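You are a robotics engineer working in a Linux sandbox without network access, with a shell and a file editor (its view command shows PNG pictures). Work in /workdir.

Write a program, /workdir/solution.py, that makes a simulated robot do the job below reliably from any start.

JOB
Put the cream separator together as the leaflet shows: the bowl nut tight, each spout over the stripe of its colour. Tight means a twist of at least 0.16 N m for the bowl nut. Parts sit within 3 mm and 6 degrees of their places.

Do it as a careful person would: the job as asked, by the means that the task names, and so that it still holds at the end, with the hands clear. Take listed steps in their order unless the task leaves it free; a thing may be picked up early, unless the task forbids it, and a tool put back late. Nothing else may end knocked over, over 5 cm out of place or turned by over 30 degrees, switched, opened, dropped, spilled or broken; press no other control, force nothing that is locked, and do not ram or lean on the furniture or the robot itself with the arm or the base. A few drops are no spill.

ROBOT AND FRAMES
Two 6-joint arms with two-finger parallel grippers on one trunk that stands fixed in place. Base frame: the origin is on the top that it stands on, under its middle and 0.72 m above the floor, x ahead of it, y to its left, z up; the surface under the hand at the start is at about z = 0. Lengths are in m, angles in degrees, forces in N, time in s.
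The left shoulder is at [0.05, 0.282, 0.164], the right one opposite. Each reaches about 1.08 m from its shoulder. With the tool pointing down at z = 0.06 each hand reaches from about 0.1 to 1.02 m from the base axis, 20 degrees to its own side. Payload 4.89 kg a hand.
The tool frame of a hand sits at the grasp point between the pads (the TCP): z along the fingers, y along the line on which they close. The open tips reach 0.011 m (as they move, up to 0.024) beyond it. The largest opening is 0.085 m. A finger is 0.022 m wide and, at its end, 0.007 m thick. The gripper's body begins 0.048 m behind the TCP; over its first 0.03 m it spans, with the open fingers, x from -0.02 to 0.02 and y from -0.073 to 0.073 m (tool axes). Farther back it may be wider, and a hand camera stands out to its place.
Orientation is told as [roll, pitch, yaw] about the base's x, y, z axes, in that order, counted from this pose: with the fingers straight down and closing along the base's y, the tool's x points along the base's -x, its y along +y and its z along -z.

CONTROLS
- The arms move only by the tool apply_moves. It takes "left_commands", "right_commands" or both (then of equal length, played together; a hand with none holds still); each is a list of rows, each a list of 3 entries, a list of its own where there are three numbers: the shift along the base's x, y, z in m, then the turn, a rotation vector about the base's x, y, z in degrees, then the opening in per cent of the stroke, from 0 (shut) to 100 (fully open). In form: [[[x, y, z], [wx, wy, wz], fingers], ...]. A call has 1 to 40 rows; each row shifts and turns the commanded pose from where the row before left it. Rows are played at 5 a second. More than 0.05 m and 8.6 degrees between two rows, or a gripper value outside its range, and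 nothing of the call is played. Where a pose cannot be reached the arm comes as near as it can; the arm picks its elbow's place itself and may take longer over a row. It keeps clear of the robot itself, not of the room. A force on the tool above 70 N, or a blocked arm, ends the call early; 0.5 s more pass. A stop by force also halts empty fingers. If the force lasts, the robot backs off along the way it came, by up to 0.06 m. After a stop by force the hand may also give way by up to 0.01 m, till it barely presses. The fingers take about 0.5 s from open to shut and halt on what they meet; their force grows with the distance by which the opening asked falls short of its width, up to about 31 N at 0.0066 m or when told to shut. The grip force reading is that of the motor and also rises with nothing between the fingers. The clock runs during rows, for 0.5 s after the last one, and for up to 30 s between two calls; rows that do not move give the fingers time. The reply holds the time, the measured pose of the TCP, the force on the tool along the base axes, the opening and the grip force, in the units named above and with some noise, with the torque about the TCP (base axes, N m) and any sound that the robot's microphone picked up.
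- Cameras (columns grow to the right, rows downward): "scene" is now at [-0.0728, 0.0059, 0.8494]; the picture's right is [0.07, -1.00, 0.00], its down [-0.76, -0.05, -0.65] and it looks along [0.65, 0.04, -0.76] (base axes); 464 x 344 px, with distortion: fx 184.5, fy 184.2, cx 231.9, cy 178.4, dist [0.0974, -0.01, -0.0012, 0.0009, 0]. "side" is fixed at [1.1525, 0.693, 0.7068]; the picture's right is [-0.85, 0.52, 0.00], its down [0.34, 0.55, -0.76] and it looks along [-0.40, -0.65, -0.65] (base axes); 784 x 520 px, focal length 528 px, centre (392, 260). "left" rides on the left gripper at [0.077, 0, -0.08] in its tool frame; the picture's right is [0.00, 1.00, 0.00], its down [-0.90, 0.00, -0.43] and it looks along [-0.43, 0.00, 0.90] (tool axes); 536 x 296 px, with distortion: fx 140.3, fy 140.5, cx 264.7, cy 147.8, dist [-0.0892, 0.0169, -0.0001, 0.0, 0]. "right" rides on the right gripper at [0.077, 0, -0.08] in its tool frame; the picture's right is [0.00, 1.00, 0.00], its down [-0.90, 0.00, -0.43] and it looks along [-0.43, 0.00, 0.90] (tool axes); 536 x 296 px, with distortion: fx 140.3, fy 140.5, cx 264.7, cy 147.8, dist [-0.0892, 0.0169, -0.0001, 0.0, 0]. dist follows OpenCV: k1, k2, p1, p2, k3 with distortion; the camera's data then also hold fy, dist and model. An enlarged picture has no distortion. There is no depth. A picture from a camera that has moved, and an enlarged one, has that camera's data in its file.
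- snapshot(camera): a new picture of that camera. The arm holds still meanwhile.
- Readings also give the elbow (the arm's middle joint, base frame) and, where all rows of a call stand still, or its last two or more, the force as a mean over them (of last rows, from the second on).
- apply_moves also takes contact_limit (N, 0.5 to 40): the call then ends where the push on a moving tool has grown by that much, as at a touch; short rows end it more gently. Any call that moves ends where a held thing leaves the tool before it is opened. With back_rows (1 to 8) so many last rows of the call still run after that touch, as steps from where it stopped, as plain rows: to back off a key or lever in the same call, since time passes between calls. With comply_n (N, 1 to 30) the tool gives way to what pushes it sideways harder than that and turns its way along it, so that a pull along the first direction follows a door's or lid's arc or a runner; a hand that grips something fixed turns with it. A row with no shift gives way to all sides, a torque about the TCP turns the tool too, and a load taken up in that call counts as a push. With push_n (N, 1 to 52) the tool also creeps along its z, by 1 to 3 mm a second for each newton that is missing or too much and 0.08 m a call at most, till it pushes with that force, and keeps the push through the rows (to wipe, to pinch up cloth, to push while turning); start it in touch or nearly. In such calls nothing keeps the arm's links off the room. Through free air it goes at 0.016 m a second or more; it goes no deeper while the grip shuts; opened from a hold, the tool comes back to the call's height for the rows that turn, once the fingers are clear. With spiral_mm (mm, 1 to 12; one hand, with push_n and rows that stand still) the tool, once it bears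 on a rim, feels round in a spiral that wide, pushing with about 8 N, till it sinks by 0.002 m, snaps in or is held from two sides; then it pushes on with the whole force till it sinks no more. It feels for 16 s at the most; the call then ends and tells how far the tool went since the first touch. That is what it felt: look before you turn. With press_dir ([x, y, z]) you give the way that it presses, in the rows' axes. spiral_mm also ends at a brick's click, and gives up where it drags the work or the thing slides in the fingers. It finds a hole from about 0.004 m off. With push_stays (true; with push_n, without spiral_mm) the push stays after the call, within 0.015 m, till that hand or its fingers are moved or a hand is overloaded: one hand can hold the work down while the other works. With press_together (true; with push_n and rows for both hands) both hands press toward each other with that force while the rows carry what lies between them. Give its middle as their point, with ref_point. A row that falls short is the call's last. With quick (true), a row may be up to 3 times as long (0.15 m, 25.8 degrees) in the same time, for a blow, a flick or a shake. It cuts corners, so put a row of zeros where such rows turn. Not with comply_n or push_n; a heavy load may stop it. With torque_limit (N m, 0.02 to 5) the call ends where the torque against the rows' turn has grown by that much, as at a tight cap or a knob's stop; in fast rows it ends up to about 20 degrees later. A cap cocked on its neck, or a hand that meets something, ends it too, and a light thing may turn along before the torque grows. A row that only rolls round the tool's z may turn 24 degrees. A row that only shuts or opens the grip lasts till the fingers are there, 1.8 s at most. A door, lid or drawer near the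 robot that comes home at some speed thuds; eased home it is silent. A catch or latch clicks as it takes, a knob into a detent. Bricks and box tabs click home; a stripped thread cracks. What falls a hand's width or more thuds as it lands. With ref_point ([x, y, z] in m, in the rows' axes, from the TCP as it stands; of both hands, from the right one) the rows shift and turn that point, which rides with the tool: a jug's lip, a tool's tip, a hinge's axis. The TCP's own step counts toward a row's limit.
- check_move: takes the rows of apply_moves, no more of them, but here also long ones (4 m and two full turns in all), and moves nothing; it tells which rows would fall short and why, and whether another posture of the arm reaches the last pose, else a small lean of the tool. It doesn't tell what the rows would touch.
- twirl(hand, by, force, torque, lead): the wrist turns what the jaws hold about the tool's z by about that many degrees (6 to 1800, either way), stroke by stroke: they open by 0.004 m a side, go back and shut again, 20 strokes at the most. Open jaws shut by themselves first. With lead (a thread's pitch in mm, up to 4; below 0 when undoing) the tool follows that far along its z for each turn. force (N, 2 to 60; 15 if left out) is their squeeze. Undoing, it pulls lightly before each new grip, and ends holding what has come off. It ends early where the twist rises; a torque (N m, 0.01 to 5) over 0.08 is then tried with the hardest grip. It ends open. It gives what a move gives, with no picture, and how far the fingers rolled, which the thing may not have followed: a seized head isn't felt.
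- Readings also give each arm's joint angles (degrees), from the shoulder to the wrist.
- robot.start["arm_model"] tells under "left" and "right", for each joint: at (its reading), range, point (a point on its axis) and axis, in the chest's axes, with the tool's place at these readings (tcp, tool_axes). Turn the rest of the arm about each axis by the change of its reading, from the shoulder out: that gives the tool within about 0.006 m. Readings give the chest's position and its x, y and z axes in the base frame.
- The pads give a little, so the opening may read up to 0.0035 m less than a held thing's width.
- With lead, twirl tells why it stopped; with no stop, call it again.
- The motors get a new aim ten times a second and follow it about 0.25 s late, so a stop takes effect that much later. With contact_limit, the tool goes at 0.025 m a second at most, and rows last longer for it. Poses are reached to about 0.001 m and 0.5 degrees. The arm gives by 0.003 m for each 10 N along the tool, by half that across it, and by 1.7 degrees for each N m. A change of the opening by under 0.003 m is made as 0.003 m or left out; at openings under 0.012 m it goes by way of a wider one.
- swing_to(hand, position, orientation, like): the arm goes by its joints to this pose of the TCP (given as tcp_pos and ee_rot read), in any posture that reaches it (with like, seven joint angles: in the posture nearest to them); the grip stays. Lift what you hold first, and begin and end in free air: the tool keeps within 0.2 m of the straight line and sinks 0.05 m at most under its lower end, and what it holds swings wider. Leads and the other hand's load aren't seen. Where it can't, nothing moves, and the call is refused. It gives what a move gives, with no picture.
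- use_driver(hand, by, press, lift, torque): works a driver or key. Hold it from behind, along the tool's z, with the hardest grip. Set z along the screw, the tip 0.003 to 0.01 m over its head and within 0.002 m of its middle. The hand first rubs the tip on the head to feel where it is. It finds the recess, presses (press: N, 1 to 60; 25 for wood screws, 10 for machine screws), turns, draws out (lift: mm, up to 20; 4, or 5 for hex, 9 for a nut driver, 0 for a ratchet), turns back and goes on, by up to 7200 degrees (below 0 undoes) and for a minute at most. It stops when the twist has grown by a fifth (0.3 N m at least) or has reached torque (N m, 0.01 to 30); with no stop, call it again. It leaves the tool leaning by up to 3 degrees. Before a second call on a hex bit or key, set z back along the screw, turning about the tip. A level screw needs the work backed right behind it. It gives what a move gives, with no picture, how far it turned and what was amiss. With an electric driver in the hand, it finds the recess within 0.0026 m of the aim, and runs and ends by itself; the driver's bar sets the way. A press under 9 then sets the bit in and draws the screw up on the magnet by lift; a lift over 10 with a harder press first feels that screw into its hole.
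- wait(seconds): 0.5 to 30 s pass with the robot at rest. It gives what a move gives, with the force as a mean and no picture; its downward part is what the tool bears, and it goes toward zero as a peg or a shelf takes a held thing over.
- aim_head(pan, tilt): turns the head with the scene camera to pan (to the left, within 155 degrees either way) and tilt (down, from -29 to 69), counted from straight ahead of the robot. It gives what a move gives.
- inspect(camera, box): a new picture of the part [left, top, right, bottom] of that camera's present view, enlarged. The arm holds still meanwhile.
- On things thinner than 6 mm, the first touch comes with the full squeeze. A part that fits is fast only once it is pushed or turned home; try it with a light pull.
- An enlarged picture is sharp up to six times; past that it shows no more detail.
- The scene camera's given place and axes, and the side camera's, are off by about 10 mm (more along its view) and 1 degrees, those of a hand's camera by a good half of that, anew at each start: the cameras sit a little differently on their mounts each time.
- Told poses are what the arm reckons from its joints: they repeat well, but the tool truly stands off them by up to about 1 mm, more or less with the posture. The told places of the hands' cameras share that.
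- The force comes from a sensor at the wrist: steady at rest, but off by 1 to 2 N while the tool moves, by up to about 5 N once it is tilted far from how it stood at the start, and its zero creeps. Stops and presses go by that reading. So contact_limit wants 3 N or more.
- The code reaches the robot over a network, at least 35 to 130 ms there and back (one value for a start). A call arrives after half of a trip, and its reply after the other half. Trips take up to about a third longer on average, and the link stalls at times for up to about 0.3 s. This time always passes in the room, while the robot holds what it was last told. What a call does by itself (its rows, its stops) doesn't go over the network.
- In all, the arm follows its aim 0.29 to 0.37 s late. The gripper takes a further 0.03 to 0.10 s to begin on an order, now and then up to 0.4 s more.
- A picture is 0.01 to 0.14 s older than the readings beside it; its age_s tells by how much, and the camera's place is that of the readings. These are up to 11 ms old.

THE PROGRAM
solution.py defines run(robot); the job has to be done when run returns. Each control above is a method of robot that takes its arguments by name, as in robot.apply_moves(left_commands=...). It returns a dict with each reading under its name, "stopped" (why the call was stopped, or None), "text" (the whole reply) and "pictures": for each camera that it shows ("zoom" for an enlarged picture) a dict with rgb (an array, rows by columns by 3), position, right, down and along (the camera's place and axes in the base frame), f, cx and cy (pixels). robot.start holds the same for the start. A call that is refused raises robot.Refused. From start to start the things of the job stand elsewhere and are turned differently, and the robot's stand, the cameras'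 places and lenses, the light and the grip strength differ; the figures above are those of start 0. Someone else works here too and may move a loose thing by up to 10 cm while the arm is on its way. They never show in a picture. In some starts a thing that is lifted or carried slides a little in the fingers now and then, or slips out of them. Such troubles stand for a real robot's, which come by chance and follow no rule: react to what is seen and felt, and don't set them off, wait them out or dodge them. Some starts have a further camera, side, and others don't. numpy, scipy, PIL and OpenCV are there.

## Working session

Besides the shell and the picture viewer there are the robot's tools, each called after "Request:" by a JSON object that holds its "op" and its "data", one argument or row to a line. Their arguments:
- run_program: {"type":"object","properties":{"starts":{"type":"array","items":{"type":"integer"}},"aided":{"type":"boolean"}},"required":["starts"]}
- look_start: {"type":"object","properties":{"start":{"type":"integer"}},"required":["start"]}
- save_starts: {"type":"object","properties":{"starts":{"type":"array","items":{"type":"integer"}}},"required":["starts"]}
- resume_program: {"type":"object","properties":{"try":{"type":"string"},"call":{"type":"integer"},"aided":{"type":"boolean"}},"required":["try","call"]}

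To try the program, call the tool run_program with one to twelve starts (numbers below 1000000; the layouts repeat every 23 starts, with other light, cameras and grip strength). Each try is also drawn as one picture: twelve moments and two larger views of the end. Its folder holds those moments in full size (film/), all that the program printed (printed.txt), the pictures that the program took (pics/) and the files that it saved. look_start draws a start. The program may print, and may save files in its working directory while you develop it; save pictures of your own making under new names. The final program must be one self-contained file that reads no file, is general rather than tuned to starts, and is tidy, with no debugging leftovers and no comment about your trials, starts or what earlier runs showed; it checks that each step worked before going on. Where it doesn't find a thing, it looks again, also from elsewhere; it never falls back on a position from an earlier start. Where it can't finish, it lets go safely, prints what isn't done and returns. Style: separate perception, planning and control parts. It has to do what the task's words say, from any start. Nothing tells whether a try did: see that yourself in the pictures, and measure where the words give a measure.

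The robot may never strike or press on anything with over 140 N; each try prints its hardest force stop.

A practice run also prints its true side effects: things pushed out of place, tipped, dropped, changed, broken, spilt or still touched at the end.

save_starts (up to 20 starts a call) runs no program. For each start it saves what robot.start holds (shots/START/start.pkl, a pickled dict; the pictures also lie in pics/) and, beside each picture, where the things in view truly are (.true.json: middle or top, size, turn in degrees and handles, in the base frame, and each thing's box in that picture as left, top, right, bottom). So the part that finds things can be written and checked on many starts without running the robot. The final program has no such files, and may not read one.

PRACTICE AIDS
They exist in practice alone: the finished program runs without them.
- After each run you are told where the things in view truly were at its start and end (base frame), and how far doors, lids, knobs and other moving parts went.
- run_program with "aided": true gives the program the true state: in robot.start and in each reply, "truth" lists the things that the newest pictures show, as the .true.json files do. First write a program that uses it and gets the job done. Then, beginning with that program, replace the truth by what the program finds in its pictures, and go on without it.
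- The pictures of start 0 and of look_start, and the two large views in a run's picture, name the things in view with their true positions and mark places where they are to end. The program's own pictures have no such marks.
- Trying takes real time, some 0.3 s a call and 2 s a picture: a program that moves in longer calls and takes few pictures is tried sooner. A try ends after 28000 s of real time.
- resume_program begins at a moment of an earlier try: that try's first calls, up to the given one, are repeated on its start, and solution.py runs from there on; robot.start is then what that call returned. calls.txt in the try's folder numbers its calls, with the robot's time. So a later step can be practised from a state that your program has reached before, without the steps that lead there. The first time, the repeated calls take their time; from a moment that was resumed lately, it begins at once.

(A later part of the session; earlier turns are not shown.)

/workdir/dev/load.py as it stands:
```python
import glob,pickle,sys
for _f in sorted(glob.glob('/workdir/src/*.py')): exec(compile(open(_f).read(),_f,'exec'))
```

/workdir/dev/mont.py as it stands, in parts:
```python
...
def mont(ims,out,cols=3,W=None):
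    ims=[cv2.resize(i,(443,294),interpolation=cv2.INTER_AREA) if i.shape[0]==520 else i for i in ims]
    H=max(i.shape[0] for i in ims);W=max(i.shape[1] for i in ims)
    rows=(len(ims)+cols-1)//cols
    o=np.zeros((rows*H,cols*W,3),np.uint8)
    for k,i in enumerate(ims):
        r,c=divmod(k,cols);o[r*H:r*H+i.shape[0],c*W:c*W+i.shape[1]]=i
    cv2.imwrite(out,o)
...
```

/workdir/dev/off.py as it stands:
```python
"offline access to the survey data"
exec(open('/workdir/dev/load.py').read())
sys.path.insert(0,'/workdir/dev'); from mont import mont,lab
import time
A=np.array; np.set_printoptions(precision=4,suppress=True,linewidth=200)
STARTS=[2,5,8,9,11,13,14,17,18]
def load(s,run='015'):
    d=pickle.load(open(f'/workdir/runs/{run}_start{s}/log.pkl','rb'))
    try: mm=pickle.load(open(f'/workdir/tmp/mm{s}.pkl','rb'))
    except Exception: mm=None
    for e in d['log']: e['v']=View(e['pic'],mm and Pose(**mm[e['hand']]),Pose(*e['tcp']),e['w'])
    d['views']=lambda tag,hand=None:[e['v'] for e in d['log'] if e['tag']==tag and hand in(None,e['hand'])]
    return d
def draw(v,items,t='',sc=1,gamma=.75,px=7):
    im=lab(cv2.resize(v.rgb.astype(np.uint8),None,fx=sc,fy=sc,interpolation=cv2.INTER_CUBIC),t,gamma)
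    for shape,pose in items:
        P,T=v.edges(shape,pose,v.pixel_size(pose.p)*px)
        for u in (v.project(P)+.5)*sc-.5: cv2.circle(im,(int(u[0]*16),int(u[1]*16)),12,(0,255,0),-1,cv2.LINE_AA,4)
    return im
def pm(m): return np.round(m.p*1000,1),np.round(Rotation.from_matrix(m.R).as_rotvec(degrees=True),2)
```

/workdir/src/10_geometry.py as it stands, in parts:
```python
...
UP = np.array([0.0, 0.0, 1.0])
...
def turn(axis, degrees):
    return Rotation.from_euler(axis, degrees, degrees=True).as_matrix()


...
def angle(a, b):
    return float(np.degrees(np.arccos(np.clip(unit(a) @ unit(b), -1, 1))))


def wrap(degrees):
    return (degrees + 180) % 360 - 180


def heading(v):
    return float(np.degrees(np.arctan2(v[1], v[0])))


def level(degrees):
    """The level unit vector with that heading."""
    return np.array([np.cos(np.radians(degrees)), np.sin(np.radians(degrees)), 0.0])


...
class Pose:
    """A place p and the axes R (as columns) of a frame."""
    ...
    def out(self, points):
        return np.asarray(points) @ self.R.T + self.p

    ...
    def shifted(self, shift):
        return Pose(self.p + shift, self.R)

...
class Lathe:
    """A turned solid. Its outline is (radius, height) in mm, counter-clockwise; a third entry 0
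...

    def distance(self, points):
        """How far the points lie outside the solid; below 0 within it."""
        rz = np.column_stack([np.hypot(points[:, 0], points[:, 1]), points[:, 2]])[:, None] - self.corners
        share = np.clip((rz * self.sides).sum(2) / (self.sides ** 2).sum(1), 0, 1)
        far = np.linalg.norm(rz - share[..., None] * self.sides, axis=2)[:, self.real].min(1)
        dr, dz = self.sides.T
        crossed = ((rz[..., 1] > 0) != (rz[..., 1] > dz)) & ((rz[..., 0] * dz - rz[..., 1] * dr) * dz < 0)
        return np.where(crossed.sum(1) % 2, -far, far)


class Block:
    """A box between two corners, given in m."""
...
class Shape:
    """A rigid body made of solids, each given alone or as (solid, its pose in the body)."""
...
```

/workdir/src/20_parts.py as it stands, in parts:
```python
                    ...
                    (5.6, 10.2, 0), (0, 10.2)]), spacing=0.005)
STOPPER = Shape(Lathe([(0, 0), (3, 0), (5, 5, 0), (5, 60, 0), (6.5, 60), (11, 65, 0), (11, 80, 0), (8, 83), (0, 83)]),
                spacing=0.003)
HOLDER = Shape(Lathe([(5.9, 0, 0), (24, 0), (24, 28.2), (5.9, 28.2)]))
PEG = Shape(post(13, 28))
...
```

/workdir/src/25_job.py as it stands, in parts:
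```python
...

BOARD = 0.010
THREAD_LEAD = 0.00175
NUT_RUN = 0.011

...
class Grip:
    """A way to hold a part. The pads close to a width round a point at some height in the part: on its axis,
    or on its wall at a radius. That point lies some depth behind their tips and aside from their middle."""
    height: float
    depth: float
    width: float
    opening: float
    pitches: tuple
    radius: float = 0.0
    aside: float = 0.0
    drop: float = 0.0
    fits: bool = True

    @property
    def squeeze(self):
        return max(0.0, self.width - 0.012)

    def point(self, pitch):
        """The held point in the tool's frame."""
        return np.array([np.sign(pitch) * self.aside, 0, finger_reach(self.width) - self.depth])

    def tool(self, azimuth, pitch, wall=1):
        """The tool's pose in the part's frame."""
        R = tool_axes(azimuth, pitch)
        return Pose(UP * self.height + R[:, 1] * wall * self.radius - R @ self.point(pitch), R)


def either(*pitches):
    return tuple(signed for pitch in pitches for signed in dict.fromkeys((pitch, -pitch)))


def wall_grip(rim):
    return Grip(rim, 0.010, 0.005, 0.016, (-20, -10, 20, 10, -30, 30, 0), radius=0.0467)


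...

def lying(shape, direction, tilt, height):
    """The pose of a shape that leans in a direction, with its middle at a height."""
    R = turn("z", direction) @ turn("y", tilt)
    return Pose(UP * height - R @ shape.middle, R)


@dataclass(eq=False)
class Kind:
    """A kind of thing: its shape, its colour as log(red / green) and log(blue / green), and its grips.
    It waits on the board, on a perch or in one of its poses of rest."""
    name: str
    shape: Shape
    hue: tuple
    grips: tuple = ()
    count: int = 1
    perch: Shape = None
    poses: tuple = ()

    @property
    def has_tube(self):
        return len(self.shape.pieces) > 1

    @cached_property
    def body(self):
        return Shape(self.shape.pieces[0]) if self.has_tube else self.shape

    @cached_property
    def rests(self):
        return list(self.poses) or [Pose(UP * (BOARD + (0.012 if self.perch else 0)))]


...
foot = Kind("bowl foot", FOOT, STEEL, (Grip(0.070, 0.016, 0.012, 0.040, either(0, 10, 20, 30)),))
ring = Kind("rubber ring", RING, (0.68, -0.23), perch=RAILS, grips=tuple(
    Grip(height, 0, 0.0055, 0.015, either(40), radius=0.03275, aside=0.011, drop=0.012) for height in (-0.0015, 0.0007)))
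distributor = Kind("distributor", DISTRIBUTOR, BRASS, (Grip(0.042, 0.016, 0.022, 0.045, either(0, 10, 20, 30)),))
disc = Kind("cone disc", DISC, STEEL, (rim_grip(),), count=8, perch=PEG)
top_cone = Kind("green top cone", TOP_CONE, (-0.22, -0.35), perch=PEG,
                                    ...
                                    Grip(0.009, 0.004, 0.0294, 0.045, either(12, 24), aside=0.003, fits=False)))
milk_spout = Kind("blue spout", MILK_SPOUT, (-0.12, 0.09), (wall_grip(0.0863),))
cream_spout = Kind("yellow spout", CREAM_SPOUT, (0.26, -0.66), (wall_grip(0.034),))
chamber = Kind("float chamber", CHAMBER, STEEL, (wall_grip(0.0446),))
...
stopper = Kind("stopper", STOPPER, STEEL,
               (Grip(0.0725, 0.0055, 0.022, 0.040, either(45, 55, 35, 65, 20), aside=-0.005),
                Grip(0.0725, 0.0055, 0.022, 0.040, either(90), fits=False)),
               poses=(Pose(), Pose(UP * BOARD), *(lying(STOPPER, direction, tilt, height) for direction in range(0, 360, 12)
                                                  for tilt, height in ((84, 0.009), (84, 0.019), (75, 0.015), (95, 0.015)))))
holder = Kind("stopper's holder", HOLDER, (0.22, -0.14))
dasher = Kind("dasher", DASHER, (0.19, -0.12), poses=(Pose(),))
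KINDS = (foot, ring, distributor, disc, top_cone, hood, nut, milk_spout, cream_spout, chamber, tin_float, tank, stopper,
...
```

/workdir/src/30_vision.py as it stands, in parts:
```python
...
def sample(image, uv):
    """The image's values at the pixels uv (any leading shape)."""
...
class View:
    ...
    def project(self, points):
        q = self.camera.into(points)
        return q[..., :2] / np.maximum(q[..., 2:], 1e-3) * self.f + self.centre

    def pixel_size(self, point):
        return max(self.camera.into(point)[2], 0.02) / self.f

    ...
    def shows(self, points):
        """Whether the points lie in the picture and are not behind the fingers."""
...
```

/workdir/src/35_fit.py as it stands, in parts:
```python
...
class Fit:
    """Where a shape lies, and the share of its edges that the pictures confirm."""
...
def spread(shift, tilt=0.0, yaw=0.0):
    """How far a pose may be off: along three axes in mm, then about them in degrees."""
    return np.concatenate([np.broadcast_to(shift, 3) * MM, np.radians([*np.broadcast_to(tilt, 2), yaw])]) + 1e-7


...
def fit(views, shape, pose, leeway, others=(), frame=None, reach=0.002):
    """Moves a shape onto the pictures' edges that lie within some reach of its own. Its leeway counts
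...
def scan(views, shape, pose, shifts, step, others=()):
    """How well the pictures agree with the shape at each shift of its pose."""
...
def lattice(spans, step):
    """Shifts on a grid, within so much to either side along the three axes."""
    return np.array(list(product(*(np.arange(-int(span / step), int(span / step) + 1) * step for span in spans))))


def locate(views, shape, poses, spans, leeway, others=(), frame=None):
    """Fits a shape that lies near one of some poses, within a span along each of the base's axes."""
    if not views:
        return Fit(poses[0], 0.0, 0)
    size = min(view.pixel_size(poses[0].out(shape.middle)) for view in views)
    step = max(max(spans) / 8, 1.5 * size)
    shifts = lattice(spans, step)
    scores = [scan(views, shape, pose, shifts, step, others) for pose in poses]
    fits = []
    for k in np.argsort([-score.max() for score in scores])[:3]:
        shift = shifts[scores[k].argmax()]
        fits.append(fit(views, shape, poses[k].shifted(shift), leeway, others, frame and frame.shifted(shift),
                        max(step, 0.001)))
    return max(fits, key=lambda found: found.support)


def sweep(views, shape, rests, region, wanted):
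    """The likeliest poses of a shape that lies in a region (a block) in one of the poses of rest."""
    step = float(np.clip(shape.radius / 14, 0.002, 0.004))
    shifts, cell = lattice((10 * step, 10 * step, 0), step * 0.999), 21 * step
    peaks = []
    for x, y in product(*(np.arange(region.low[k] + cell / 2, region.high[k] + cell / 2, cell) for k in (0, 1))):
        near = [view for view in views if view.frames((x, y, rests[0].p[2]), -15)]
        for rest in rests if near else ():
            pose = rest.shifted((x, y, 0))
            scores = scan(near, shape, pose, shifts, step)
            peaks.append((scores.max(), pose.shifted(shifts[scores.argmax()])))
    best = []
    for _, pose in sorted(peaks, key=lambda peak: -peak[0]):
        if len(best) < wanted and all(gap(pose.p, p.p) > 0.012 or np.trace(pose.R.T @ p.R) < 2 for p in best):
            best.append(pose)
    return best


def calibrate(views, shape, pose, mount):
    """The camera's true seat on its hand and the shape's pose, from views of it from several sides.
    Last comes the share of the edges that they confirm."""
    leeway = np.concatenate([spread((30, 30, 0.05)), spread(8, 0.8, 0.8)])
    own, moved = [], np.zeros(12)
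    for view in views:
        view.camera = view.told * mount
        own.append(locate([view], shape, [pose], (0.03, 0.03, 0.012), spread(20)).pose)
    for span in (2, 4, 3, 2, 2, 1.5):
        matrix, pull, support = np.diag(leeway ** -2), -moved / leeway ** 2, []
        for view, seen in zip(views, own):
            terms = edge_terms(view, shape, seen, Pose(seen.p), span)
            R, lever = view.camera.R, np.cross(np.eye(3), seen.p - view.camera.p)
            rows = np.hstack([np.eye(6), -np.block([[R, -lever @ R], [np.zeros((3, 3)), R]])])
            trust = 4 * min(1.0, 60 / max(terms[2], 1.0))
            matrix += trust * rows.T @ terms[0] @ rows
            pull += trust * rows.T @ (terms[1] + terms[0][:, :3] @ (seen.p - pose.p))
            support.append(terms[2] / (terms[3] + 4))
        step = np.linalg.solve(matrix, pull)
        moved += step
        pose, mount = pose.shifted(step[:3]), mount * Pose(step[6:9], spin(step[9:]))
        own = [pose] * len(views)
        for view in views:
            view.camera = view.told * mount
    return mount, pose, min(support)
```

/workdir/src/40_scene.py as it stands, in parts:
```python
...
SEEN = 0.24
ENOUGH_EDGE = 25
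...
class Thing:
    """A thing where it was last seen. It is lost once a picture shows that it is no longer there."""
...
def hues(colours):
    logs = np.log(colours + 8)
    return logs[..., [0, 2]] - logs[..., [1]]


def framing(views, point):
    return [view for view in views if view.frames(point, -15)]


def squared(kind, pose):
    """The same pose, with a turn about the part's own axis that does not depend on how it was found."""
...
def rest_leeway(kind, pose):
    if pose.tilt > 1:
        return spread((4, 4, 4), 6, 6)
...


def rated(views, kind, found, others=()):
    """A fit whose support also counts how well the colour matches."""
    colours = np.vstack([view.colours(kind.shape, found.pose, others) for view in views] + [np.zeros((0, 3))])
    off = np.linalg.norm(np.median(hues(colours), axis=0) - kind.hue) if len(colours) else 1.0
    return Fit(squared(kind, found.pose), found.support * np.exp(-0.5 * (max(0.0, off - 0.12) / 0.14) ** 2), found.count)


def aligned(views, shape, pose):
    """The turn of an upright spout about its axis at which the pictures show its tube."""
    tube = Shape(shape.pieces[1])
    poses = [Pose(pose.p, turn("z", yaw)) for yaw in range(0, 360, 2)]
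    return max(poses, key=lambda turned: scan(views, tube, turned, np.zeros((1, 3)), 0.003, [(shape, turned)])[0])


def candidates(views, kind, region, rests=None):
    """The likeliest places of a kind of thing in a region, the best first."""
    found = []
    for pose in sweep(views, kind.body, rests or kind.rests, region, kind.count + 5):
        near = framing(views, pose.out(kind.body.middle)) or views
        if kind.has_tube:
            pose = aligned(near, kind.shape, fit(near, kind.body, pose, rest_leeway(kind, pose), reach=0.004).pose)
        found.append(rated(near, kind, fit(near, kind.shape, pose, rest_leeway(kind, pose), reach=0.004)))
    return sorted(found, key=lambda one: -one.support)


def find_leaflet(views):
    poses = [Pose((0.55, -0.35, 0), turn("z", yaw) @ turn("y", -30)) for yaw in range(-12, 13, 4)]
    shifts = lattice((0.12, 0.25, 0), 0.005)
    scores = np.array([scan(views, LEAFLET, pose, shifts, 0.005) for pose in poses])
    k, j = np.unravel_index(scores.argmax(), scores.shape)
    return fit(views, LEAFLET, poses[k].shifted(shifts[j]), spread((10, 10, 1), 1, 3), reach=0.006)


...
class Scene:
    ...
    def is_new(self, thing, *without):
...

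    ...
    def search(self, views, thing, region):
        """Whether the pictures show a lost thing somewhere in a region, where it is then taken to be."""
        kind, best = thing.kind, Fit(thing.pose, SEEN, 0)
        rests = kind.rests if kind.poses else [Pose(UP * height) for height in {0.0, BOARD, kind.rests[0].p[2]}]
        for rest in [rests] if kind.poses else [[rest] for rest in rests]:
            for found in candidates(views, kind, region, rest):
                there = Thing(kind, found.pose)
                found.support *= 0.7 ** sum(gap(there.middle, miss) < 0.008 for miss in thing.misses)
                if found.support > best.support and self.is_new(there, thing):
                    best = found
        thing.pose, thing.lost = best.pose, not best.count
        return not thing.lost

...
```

View /workdir/tmp/a.png

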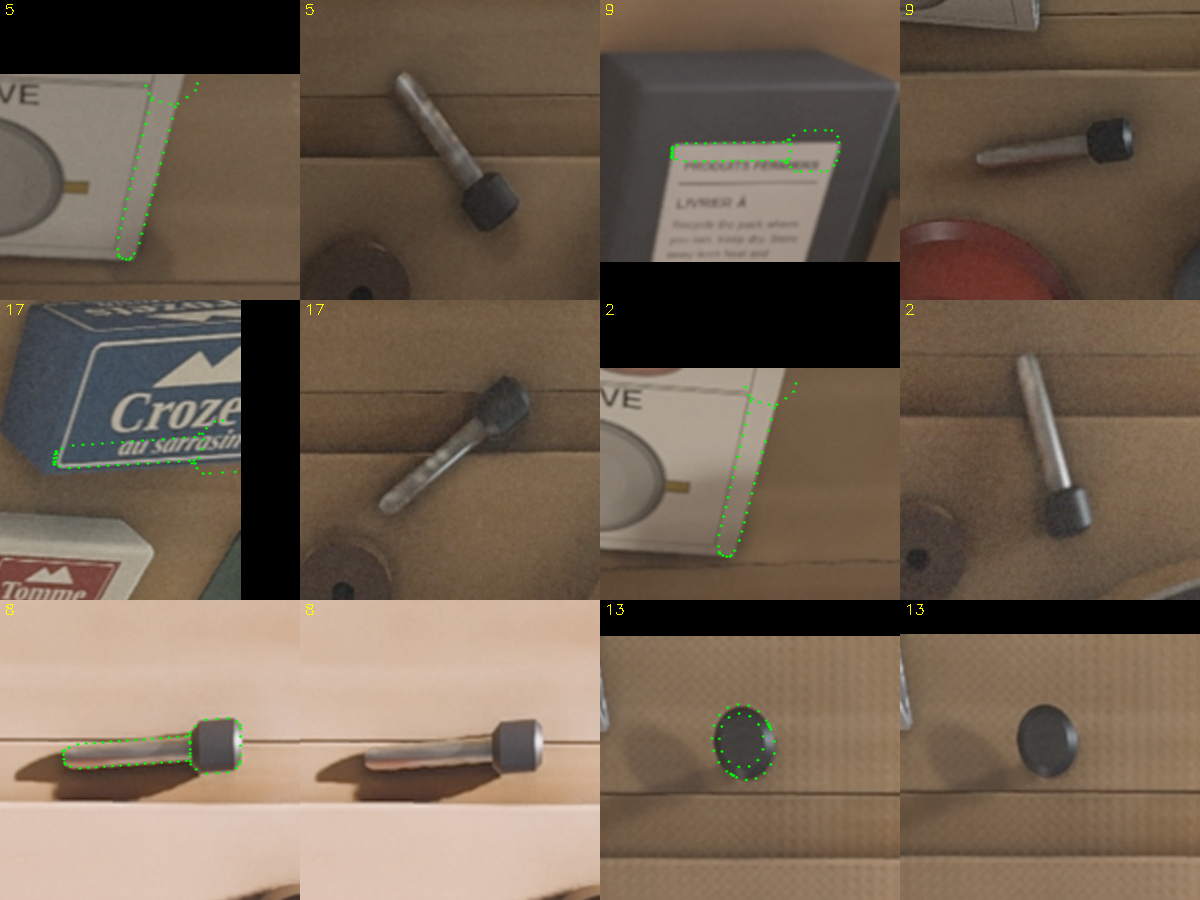

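```bash
cd /workdir && python3 - <<'E'
p='src/35_fit.py'; s=open(p).read()
old=s[s.index('def locate('):s.index('def sweep(')]
new='''def locate(views, shape, poses, spans, leeway, others=(), frame=None, step=0.001):
    """Fits a shape that lies near one of some poses, within a span along each of the base's axes."""
    if not views:
        return Fit(poses[0], 0.0, 0)
    step = max(step, max(spans) / 10, 1.5 * min(view.pixel_size(poses[0].out(shape.middle)) for view in views))
    shifts = lattice(spans, step)
    scores = [scan(views, shape, pose, shifts, step, others) for pose in poses]
    fits = []
    for k in np.argsort([-score.max() for score in scores])[:3]:
        shift = shifts[scores[k].argmax()]
        fits.append(fit(views, shape, poses[k].shifted(shift), leeway, others, frame and frame.shifted(shift), 1.3 * step))
    return max(fits, key=lambda found: found.support)


'''
s=s.replace(old,new)
s=s.replace('''def calibrate(''','''def dark_spots(views, region, height, wanted):
    """The places at some height in a region where the pictures show a dark grey spot as wide as a thumb."""
    xs, ys = (np.arange(region.low[k], region.high[k], 0.003) for k in (0, 1))
    grid = np.stack(np.meshgrid(xs, ys, [height], indexing="ij"), axis=-1)[:, :, 0]
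    total, count = np.zeros((2, *grid.shape[:2]))
    for view in views:
        shown = view.shows(grid.reshape(-1, 3)).reshape(count.shape) * 1.0
        red = np.log(sample(view.rgb[..., 0], view.project(grid)) + 8) * shown
        near, far = (cv2.GaussianBlur(red, (0, 0), blur) / (cv2.GaussianBlur(shown, (0, 0), blur) + 1e-6) for blur in (2, 6))
        total += (far - near) * shown
        count += shown
    dark = total / np.maximum(count, 1)
    peaks = dark == cv2.dilate(dark, np.ones((9, 9)))
    return grid[peaks][np.argsort(-dark[peaks])[:wanted]]


def calibrate(''')
open(p,'w').write(s)

p='src/25_job.py'; s=open(p).read()
i=s.index('def lying('); j=s.index('@dataclass(eq=False)\nclass Kind')
s=s[:i]+s[j:]
i=s.index(',\n               poses=(Pose(), Pose(UP * BOARD)'); j=s.index('\nholder = ')
s=s[:i]+')'+s[j:]
s=s.replace('''    It waits on the board, on a perch or in one of its poses of rest."""''','''    It waits with its bottom at some height, maybe on a perch."""''')
s=s.replace('''    perch: Shape = None
    poses: tuple = ()
''','''    height: float = BOARD
    perch: Shape = None
''')
i=s.index('\n    @cached_property\n    def rests'); j=s.index('\n\nSTEEL')
s=s[:i]+s[j:]
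s=s.replace("perch=RAILS","height=0.022, perch=RAILS").replace("perch=PEG","height=0.022, perch=PEG").replace("poses=(Pose(),))","height=0.0)")
s=s.replace("BOARD = 0.010\n","BOARD = 0.010\nKNOB = 0.0725\n").replace("Grip(0.0725,","Grip(KNOB,")
open(p,'w').write(s)

p='src/40_scene.py'; s=open(p).read()
old=s[s.index('def candidates('):s.index('def find_leaflet')]
new='''def standing(views, kind, region, height):
    """Fits of a kind of thing that stands upright in a region."""
    for pose in sweep(views, kind.body, [Pose(UP * height)], region, kind.count + 5):
        near, leeway = framing(views, pose.out(kind.body.middle)) or views, rest_leeway(kind, pose)
        if kind.has_tube:
            pose = aligned(near, kind.shape, fit(near, kind.body, pose, leeway, reach=0.004).pose)
        yield rated(near, kind, fit(near, kind.shape, pose, leeway, reach=0.004))


def lying_stoppers(views, region):
    """Fits of the stopper as it lies in a region, each with its dark knob on a dark spot."""
    for spot in dark_spots(views, region, 0.016, 12):
        axes = [turn("z", direction) @ turn("y", 84) for direction in range(0, 360, 6)]
        poses, near = [Pose(spot - R[:, 2] * KNOB, R) for R in axes], framing(views, spot)
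        yield rated(near, stopper, locate(near, STOPPER, poses, (0.007, 0.007, 0), rest_leeway(stopper, poses[0]), step=0.003))


def candidates(views, kind, region, heights=()):
    """The likeliest places of a kind of thing in a region, the best first."""
    found = list(lying_stoppers(views, region)) if kind is stopper else []
    for height in {kind.height, *heights}:
        found += standing(views, kind, region, height)
    return sorted(found, key=lambda one: -one.support)


'''
s=s.replace(old,new)
old=s[s.index('        kind, best = thing.kind, Fit(thing.pose, SEEN, 0)'):s.index('        thing.pose, thing.lost = best.pose')]
new='''        best = Fit(thing.pose, SEEN, 0)
        for found in candidates(views, thing.kind, region, (0.0, BOARD)):
            there = Thing(thing.kind, found.pose)
            found.support *= 0.7 ** sum(gap(there.middle, miss) < 0.008 for miss in thing.misses)
            if found.support > best.support and self.is_new(there, thing):
                best = found
'''
s=s.replace(old,new)
open(p,'w').write(s)
p='src/25_job.py'; s=open(p).read()
s=s.replace("either(90), fits=False)))","either(90), fits=False)), height=0.0)")
open(p,'w').write(s)
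E
grep -n -A4 '^stopper' src/25_job.py
cat > tmp/t2.py <<'E'
exec(open('/workdir/dev/off.py').read())
REG=Block((.46,-.68,0),(1.04,.55,0))
for s in STARTS[int(sys.argv[1])::2]:
    d=load(s); V=d['views']('survey'); tr=[t for t in d['start'] if t['name']=='tap stopper'][0]; t=time.time()
    ax=level(tr['yaw']-90)*np.sin(np.radians(tr['tilt']))+UP*np.cos(np.radians(tr['tilt'])); kn=A(tr['centre'])+ax*.031
    sp=dark_spots(V,REG,.016,40); e=[gap(p,kn) for p in sp]
    C=candidates(V,stopper,REG)
    print(s,round(time.time()-t),'spot rank',np.argmin(e),round(min(e)*1000),'tilt',tr['tilt'],[f'{f.support:.2f}/{np.linalg.norm(f.pose.out(STOPPER.middle)-tr["centre"])*1000:.0f}mm/{angle(f.pose.axis,ax):.0f}/t{f.pose.tilt:.0f}' for f in C[:4]])
E
(OMP_NUM_THREADS=1 python3 tmp/t2.py 0 > tmp/o1.txt 2>&1 &) ; OMP_NUM_THREADS=1 python3 tmp/t2.py 1; sleep 12; cat tmp/o1.txt
```

```text
88:stopper = Kind("stopper", STOPPER, STEEL,
89-               (Grip(KNOB, 0.0055, 0.022, 0.040, either(45, 55, 35, 65, 20), aside=-0.005),
90-                Grip(KNOB, 0.0055, 0.022, 0.040, either(90), fits=False)), height=0.0)
91-holder = Kind("stopper's holder", HOLDER, (0.22, -0.14))
92-dasher = Kind("dasher", DASHER, (0.19, -0.12), height=0.0)
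5 5 spot rank 0 2 tilt 75 ['0.64/2mm/2/t75', '0.35/874mm/37/t91', '0.26/449mm/75/t0', '0.26/757mm/86/t81']
9 4 spot rank 1 3 tilt 84 ['0.45/2mm/1/t85', '0.33/712mm/84/t0', '0.32/419mm/89/t83', '0.30/637mm/84/t0']
13 5 spot rank 16 5 tilt 0 ['0.54/4mm/0/t0', '0.37/402mm/85/t85', '0.34/788mm/86/t86', '0.32/667mm/88/t88']
17 5 spot rank 9 3 tilt 96 ['0.55/3mm/4/t96', '0.50/561mm/163/t85', '0.28/587mm/96/t0', '0.28/710mm/137/t84']
2 4 spot rank 3 6 tilt 81 ['0.57/1mm/3/t84', '0.26/388mm/151/t89', '0.26/768mm/108/t82', '0.26/413mm/54/t89']
8 5 spot rank 2 13 tilt 84 ['0.43/7mm/154/t71', '0.32/266mm/84/t0', '0.31/483mm/84/t0', '0.30/307mm/84/t0']
11 4 spot rank 0 8 tilt 84 ['0.49/2mm/4/t88', '0.41/549mm/61/t92', '0.31/322mm/84/t0', '0.27/437mm/39/t83']
14 5 spot rank 1 5 tilt 75 ['0.41/2mm/8/t83', '0.39/522mm/128/t90', '0.31/173mm/75/t0', '0.29/57mm/53/t87']
18 4 spot rank 24 11 tilt 84 ['0.33/560mm/84/t0', '0.31/493mm/172/t89', '0.31/467mm/84/t0', '0.27/313mm/84/t0']
```

```bash
cd /workdir && cat > tmp/t2.py <<'E'
exec(open('/workdir/dev/off.py').read())
REG=Block((.46,-.68,0),(1.04,.55,0))
def spots(views,region,height,wanted,w):
    xs, ys = (np.arange(region.low[k], region.high[k], 0.003) for k in (0, 1))
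    grid = np.stack(np.meshgrid(xs, ys, [height], indexing="ij"), axis=-1)[:, :, 0]
    total, count = np.zeros((2, *grid.shape[:2]))
    for view in views:
        shown = view.shows(grid.reshape(-1, 3)).reshape(count.shape) * 1.0
        red = np.log(sample(view.rgb, view.project(grid)) + 8)@w * shown
        near, far = (cv2.GaussianBlur(red, (0, 0), blur) / (cv2.GaussianBlur(shown, (0, 0), blur) + 1e-6) for blur in (2, 6))
        total += (far - near) * shown
        count += shown
    dark = total / np.maximum(count, 1)
    peaks = dark == cv2.dilate(dark, np.ones((9, 9)))
    return grid[peaks][np.argsort(-dark[peaks])[:wanted]]
ims=[]
for s in STARTS:
    d=load(s); V=d['views']('survey'); tr=[t for t in d['start'] if t['name']=='tap stopper'][0]; t=time.time()
    ax=level(tr['yaw']-90)*np.sin(np.radians(tr['tilt']))+UP*np.cos(np.radians(tr['tilt'])); kn=A(tr['centre'])+ax*.031
    reg=Block(d['B']+[-.25,-.15,0],d['B']+[.25,.45,0]); out=[]
    for w in ([1,0,0],[2,0,-1],[3,0,-2],[5,0,-4],[1,0,-1]):
        sp=spots(V,reg,.016,40,A(w)); e=[gap(p,kn) for p in sp]; out.append(f'{np.argmin(e)}/{min(e)*1000:.0f}')
    print(s,out)
    c=A(tr['centre']); v=max(V,key=lambda v:-np.abs((v.project(c)-v.size/2)/v.size).max()); im=draw(v,[],'',2,.9,4); u=(v.project(c)*2).astype(int)
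    ims.append(np.ascontiguousarray(np.pad(im,((120,120),(120,120),(0,0)))[u[1]:u[1]+240,u[0]:u[0]+240]))
mont(ims,'tmp/a.png',5)
E
python3 tmp/t2.py
```

```text
2 ['0/6', '0/4', '0/4', '0/1', '1/2']
5 ['0/2', '0/2', '0/2', '0/2', '0/3']
8 ['1/17', '24/16', '1/59', '2/62', '34/33']
9 ['0/5', '0/2', '0/2', '0/2', '0/2']
11 ['0/7', '0/3', '1/3', '1/1', '4/4']
13 ['4/5', '3/5', '5/5', '8/5', '20/6']
14 ['0/5', '0/2', '5/4', '13/6', '35/12']
17 ['0/4', '0/4', '0/4', '0/4', '0/8']
18 ['5/9', '2/9', '1/9', '1/6', '4/4']
```

View /workdir/tmp/a.png

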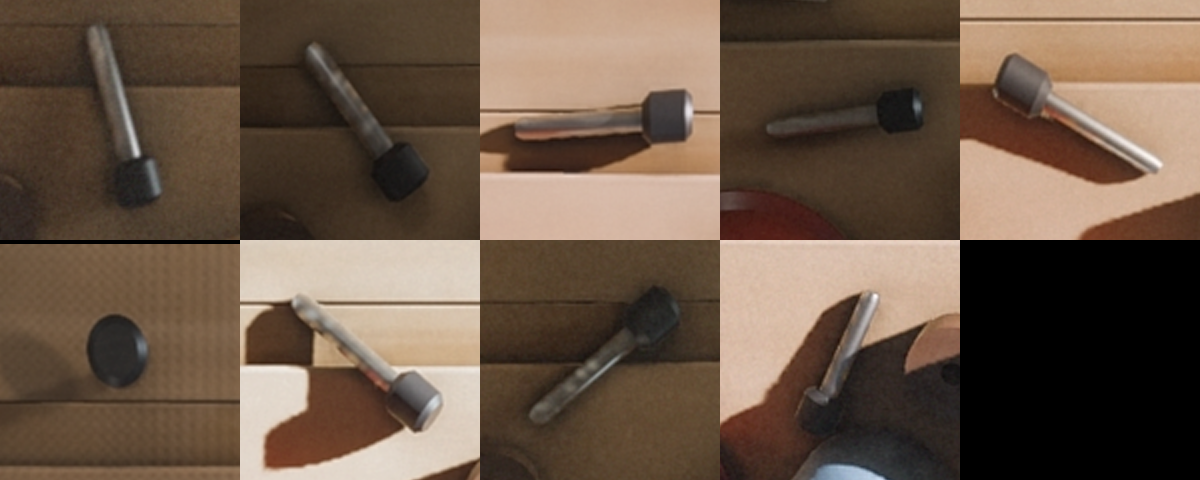

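```bash
cd /workdir && python3 - <<'E'
p='src/35_fit.py'; s=open(p).read()
s=s[:s.index('def dark_spots')]+s[s.index('def calibrate('):]
open(p,'w').write(s)
p='src/20_parts.py'; s=open(p).read()
i=s.index('STOPPER = '); j=s.index('HOLDER = ')
s=s[:i]+'''STOPPER = Shape(Lathe([(0, 0), (3, 0), (5, 5, 0), (5, 60, 0), (0, 60)]),
                Lathe([(0, 60), (6.5, 60), (11, 65, 0), (11, 80, 0), (8, 83), (0, 83)]), spacing=0.003)
'''+s[j:]
open(p,'w').write(s)
p='src/10_geometry.py'; s=open(p).read()
s=s.replace('''    def distance(self, points):
        return np.min([solid''','''    @cached_property
    def parts(self):
        return [Shape(piece) for piece in self.pieces]

    def distance(self, points):
        return np.min([solid''')
open(p,'w').write(s)
p='src/25_job.py'; s=open(p).read()
i=s.index('\n    @property\n    def has_tube'); j=s.index('\n\nSTEEL')
s=s[:i]+'''    has_tube: bool = False

    @property
    def body(self):
        return self.shape.parts[0] if self.has_tube else self.shape
'''+s[j:]
s=s.replace("(wall_grip(0.0863),))","(wall_grip(0.0863),), has_tube=True)").replace("(wall_grip(0.034),))","(wall_grip(0.034),), has_tube=True)")
open(p,'w').write(s)
p='src/40_scene.py'; s=open(p).read()
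old=s[s.index('def rated('):s.index('def standing(')]
new='''def rated(views, kind, found, others=()):
    """A fit whose support also counts how well the colour matches, and that each piece is there."""
    support, pose = found.support, found.pose
    if len(kind.shape.pieces) > 1:
        pieces = [fit(views, part, pose, spread(0.2), [(kind.shape, pose), *others], reach=0.0005) for part in kind.shape.parts]
        support = min([support] + [np.sqrt(support * piece.support) for piece in pieces if piece.count >= ENOUGH_EDGE / 2])
    colours = np.vstack([view.colours(kind.shape, pose, others) for view in views])
    off = np.linalg.norm(np.median(hues(colours), axis=0) - kind.hue) if len(colours) else 1.0
    return Fit(squared(kind, pose), support * np.exp(-0.5 * (max(0.0, off - 0.12) / 0.14) ** 2), found.count)


def aligned(views, shape, pose):
    """The turn of an upright spout about its axis at which the pictures show its tube."""
    poses = [Pose(pose.p, turn("z", yaw)) for yaw in range(0, 360, 2)]
    return max(poses, key=lambda at: scan(views, shape.parts[1], at, np.zeros((1, 3)), 0.003, [(shape, at)])[0])


'''
s=s.replace(old,new)
old=s[s.index('def lying_stoppers('):s.index('def candidates(')]
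new='''def lying(shape, middle, direction, tilt):
    R = turn("z", direction) @ turn("y", tilt)
    return Pose(middle - R @ shape.middle, R)


def lying_stoppers(views, region):
    """Fits of the stopper as it lies in a region, on the board, on the table or across the board's edge."""
    rests = [lying(STOPPER, UP * 0.015, direction, 84) for direction in range(0, 360, 15)]
    for rough in sweep(views, STOPPER, rests, region, 14):
        middle, near = rough.out(STOPPER.middle) * [1, 1, 0], framing(views, rough.out(STOPPER.middle)) or views
        poses = [lying(STOPPER, middle + UP * height, heading(rough.axis) + off, tilt) for off in (-6, 0, 6, 174, 180, 186)
                 for tilt, height in ((84, 0.009), (84, 0.019), (75, 0.015), (95, 0.015))]
        yield rated(near, stopper, locate(near, STOPPER, poses, (0.02, 0.02, 0), rest_leeway(stopper, rough), step=0.002))


'''
s=s.replace(old,new)
open(p,'w').write(s)
E
cat > tmp/t2.py <<'E'
exec(open('/workdir/dev/off.py').read())
for s in STARTS[int(sys.argv[1])::2]:
    d=load(s); V=d['views']('survey'); tr=[t for t in d['start'] if t['name']=='tap stopper'][0]; t=time.time()
    ax=level(tr['yaw']-90)*np.sin(np.radians(tr['tilt']))+UP*np.cos(np.radians(tr['tilt']))
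    C=candidates(V,stopper,Block(d['B']+[-.22,-.42,0],d['B']+[.25,.42,0]))
    print(s,round(time.time()-t),'tilt',tr['tilt'],[f'{f.support:.2f}/{np.linalg.norm(f.pose.out(STOPPER.middle)-tr["centre"])*1000:.0f}mm/{angle(f.pose.axis,ax):.0f}/t{f.pose.tilt:.0f}' for f in C[:5]])
E
(OMP_NUM_THREADS=1 python3 tmp/t2.py 0 > tmp/o1.txt 2>&1 &) ; OMP_NUM_THREADS=1 python3 tmp/t2.py 1; sleep 25; cat tmp/o1.txt
```

```text
5 16 tilt 75 ['0.60/1mm/2/t75', '0.37/2mm/2/t77', '0.26/253mm/39/t85', '0.26/614mm/75/t0', '0.24/259mm/54/t89']
9 15 tilt 84 ['0.43/2mm/0/t84', '0.37/4mm/3/t85', '0.30/79mm/101/t78', '0.24/419mm/92/t88', '0.24/420mm/88/t83']
13 14 tilt 0 ['0.38/404mm/87/t87', '0.31/405mm/87/t87', '0.30/405mm/85/t85', '0.26/4mm/0/t0', '0.19/80mm/103/t103']
17 16 tilt 96 ['0.41/2mm/4/t96', '0.38/585mm/133/t86', '0.23/611mm/159/t74', '0.22/410mm/96/t0', '0.19/180mm/96/t0']
2 16 tilt 81 ['0.44/1mm/1/t82', '0.38/610mm/111/t83', '0.27/489mm/23/t88', '0.23/232mm/24/t85', '0.23/742mm/7/t85']
8 15 tilt 84 ['0.58/5mm/167/t87', '0.31/99mm/94/t86', '0.28/245mm/105/t87', '0.27/307mm/84/t0', '0.27/246mm/102/t86']
11 15 tilt 84 ['0.49/3mm/5/t89', '0.37/3mm/6/t85', '0.37/3mm/6/t85', '0.23/318mm/84/t0', '0.23/467mm/121/t102']
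14 17 tilt 75 ['0.28/74mm/54/t83', '0.25/17mm/34/t90', '0.24/124mm/126/t94', '0.23/275mm/75/t0', '0.22/173mm/75/t0']
18 16 tilt 84 ['0.30/152mm/38/t84', '0.25/500mm/38/t86', '0.25/500mm/38/t86', '0.24/536mm/125/t95', '0.22/540mm/38/t81']
```

```bash
cd /workdir && cat > tmp/t2.py <<'E'
exec(open('/workdir/dev/off.py').read())
def grey_map(views,region,height,cell,w):
    xs, ys = (np.arange(region.low[k], region.high[k], cell) for k in (0, 1))
    grid = np.stack(np.meshgrid(xs, ys, [height], indexing="ij"), axis=-1)[:, :, 0]
    total, count = np.zeros((2, *grid.shape[:2]),np.float32)
    for view in views:
        shown = view.shows(grid.reshape(-1, 3)).reshape(count.shape)
        total += np.log(sample(view.rgb, view.project(grid)) + 8)@w * shown
        count += shown
    m=total/np.maximum(count,1); m[count==0]=np.median(m[count>0])
    return grid,m
def bars(views,region,w,wanted=5):
    cell=.002; grid,m=grey_map(views,region,.016,cell,w)
    off=np.stack(np.meshgrid(*[np.arange(-27,28)*2.0]*2,indexing='ij'),-1); best=[]
    for h in range(0,360,6):
        a,b=off@level(h)[:2]+41.5,off@level(h+90)[:2]
        mean=lambda a0,a1,b0,b1:cv2.filter2D(m,-1,(lambda k:k/k.sum())(((a>=a0)&(a<=a1)&(b>=b0)&(b<=b1)).astype(np.float32)))
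        shaft,knob=mean(5,55,-3.5,3.5),mean(63,81,-9,9)
        c=[shaft-mean(5,55,7,12),shaft-mean(5,55,-12,-7),knob-mean(63,81,13,18),knob-mean(63,81,-18,-13),knob-mean(86,92,-9,9),mean(63,81,5,10)-mean(42,57,7,12),mean(63,81,-10,-5)-mean(42,57,-12,-7)]
        best.append(np.tanh(A(c)/.1).mean(0)+0.1*np.tanh(np.min(c,0)/.1))
    best=A(best); sc=best.max(0); pk=sc==cv2.dilate(sc,np.ones((15,15))); o=np.argsort(-sc[pk])[:wanted]
    return list(zip(sc[pk][o],grid[pk][o],best.argmax(0)[pk][o]*6)),m
ims=[]
for s in STARTS:
    d=load(s); V=d['views']('survey'); tr=[t for t in d['start'] if t['name']=='tap stopper'][0]; t=time.time()
    for w in ([-1,0,1],[-1.2,0,1]):
        C,m=bars(V,Block(d['B']+[-.22,-.42,0],d['B']+[.25,.42,0]),A(w))
        print(s,round(time.time()-t),'tilt',tr['tilt'],[f'{sc:.2f}/{gap(p,tr["centre"])*1000:.0f}mm/{wrap(h-tr["yaw"]+90):.0f}' for sc,p,h in C])
    ims.append(cv2.cvtColor(np.clip((m-np.median(m))*250+100,0,255).astype(np.uint8),cv2.COLOR_GRAY2BGR))
mont(ims,'tmp/a.png',3)
E
python3 tmp/t2.py
```

```text
2 3 tilt 81 ['1.10/0mm/-4', '1.02/617mm/-130', '1.00/637mm/-34', '0.97/376mm/164', '0.95/688mm/-82']
2 6 tilt 81 ['1.09/2mm/-4', '1.04/686mm/-82', '1.01/631mm/-4', '1.01/272mm/-22', '1.01/662mm/-34']
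5 3 tilt 75 ['1.10/0mm/3', '1.00/372mm/39', '0.98/344mm/-27', '0.92/622mm/-51', '0.90/428mm/-123']
5 5 tilt 75 ['1.09/4mm/3', '1.01/372mm/39', '1.00/428mm/-123', '1.00/667mm/-99', '0.99/639mm/-51']
8 3 tilt 84 ['1.02/426mm/-128', '1.02/285mm/172', '1.00/142mm/136', '0.98/512mm/82', '0.95/255mm/106']
8 5 tilt 84 ['1.06/3mm/-176', '1.04/286mm/178', '1.02/499mm/112', '1.02/426mm/-128', '1.00/513mm/-176']
9 3 tilt 84 ['1.09/3mm/-3', '1.04/406mm/171', '0.98/262mm/-87', '0.97/479mm/-165', '0.97/238mm/99']
9 6 tilt 84 ['1.07/3mm/-3', '1.06/479mm/-165', '1.04/454mm/-99', '1.03/406mm/171', '1.02/402mm/-117']
11 3 tilt 84 ['1.06/148mm/151', '1.04/6mm/1', '1.02/522mm/55', '1.00/475mm/109', '0.98/484mm/-155']
11 5 tilt 84 ['1.08/3mm/1', '1.07/522mm/55', '1.04/150mm/151', '1.04/466mm/133', '1.04/484mm/-155']
13 3 tilt 0 ['1.07/208mm/-119', '1.06/556mm/-47', '0.99/179mm/-131', '0.96/437mm/-149', '0.95/327mm/-137']
13 5 tilt 0 ['1.07/208mm/-119', '1.05/556mm/-47', '0.98/534mm/-29', '0.98/20mm/133', '0.98/417mm/-119']
14 3 tilt 75 ['1.05/179mm/-20', '1.02/114mm/70', '1.01/121mm/46', '0.99/37mm/-2', '0.98/272mm/142']
14 5 tilt 75 ['1.03/553mm/-116', '1.03/6mm/4', '1.02/523mm/-62', '1.01/179mm/-26', '1.00/161mm/-68']
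17 3 tilt 96 ['1.10/2mm/-6', '1.01/592mm/126', '1.00/345mm/-108', '0.98/287mm/42', '0.97/633mm/-144']
17 5 tilt 96 ['1.09/3mm/-6', '1.05/678mm/162', '1.03/393mm/144', '1.01/345mm/-108', '1.01/655mm/48']
18 3 tilt 84 ['1.05/499mm/-60', '1.02/562mm/-36', '1.00/526mm/114', '0.97/213mm/30', '0.96/484mm/-126']
18 5 tilt 84 ['1.08/562mm/-36', '1.07/526mm/114', '1.04/484mm/-126', '1.03/354mm/150', '1.03/534mm/30']
```

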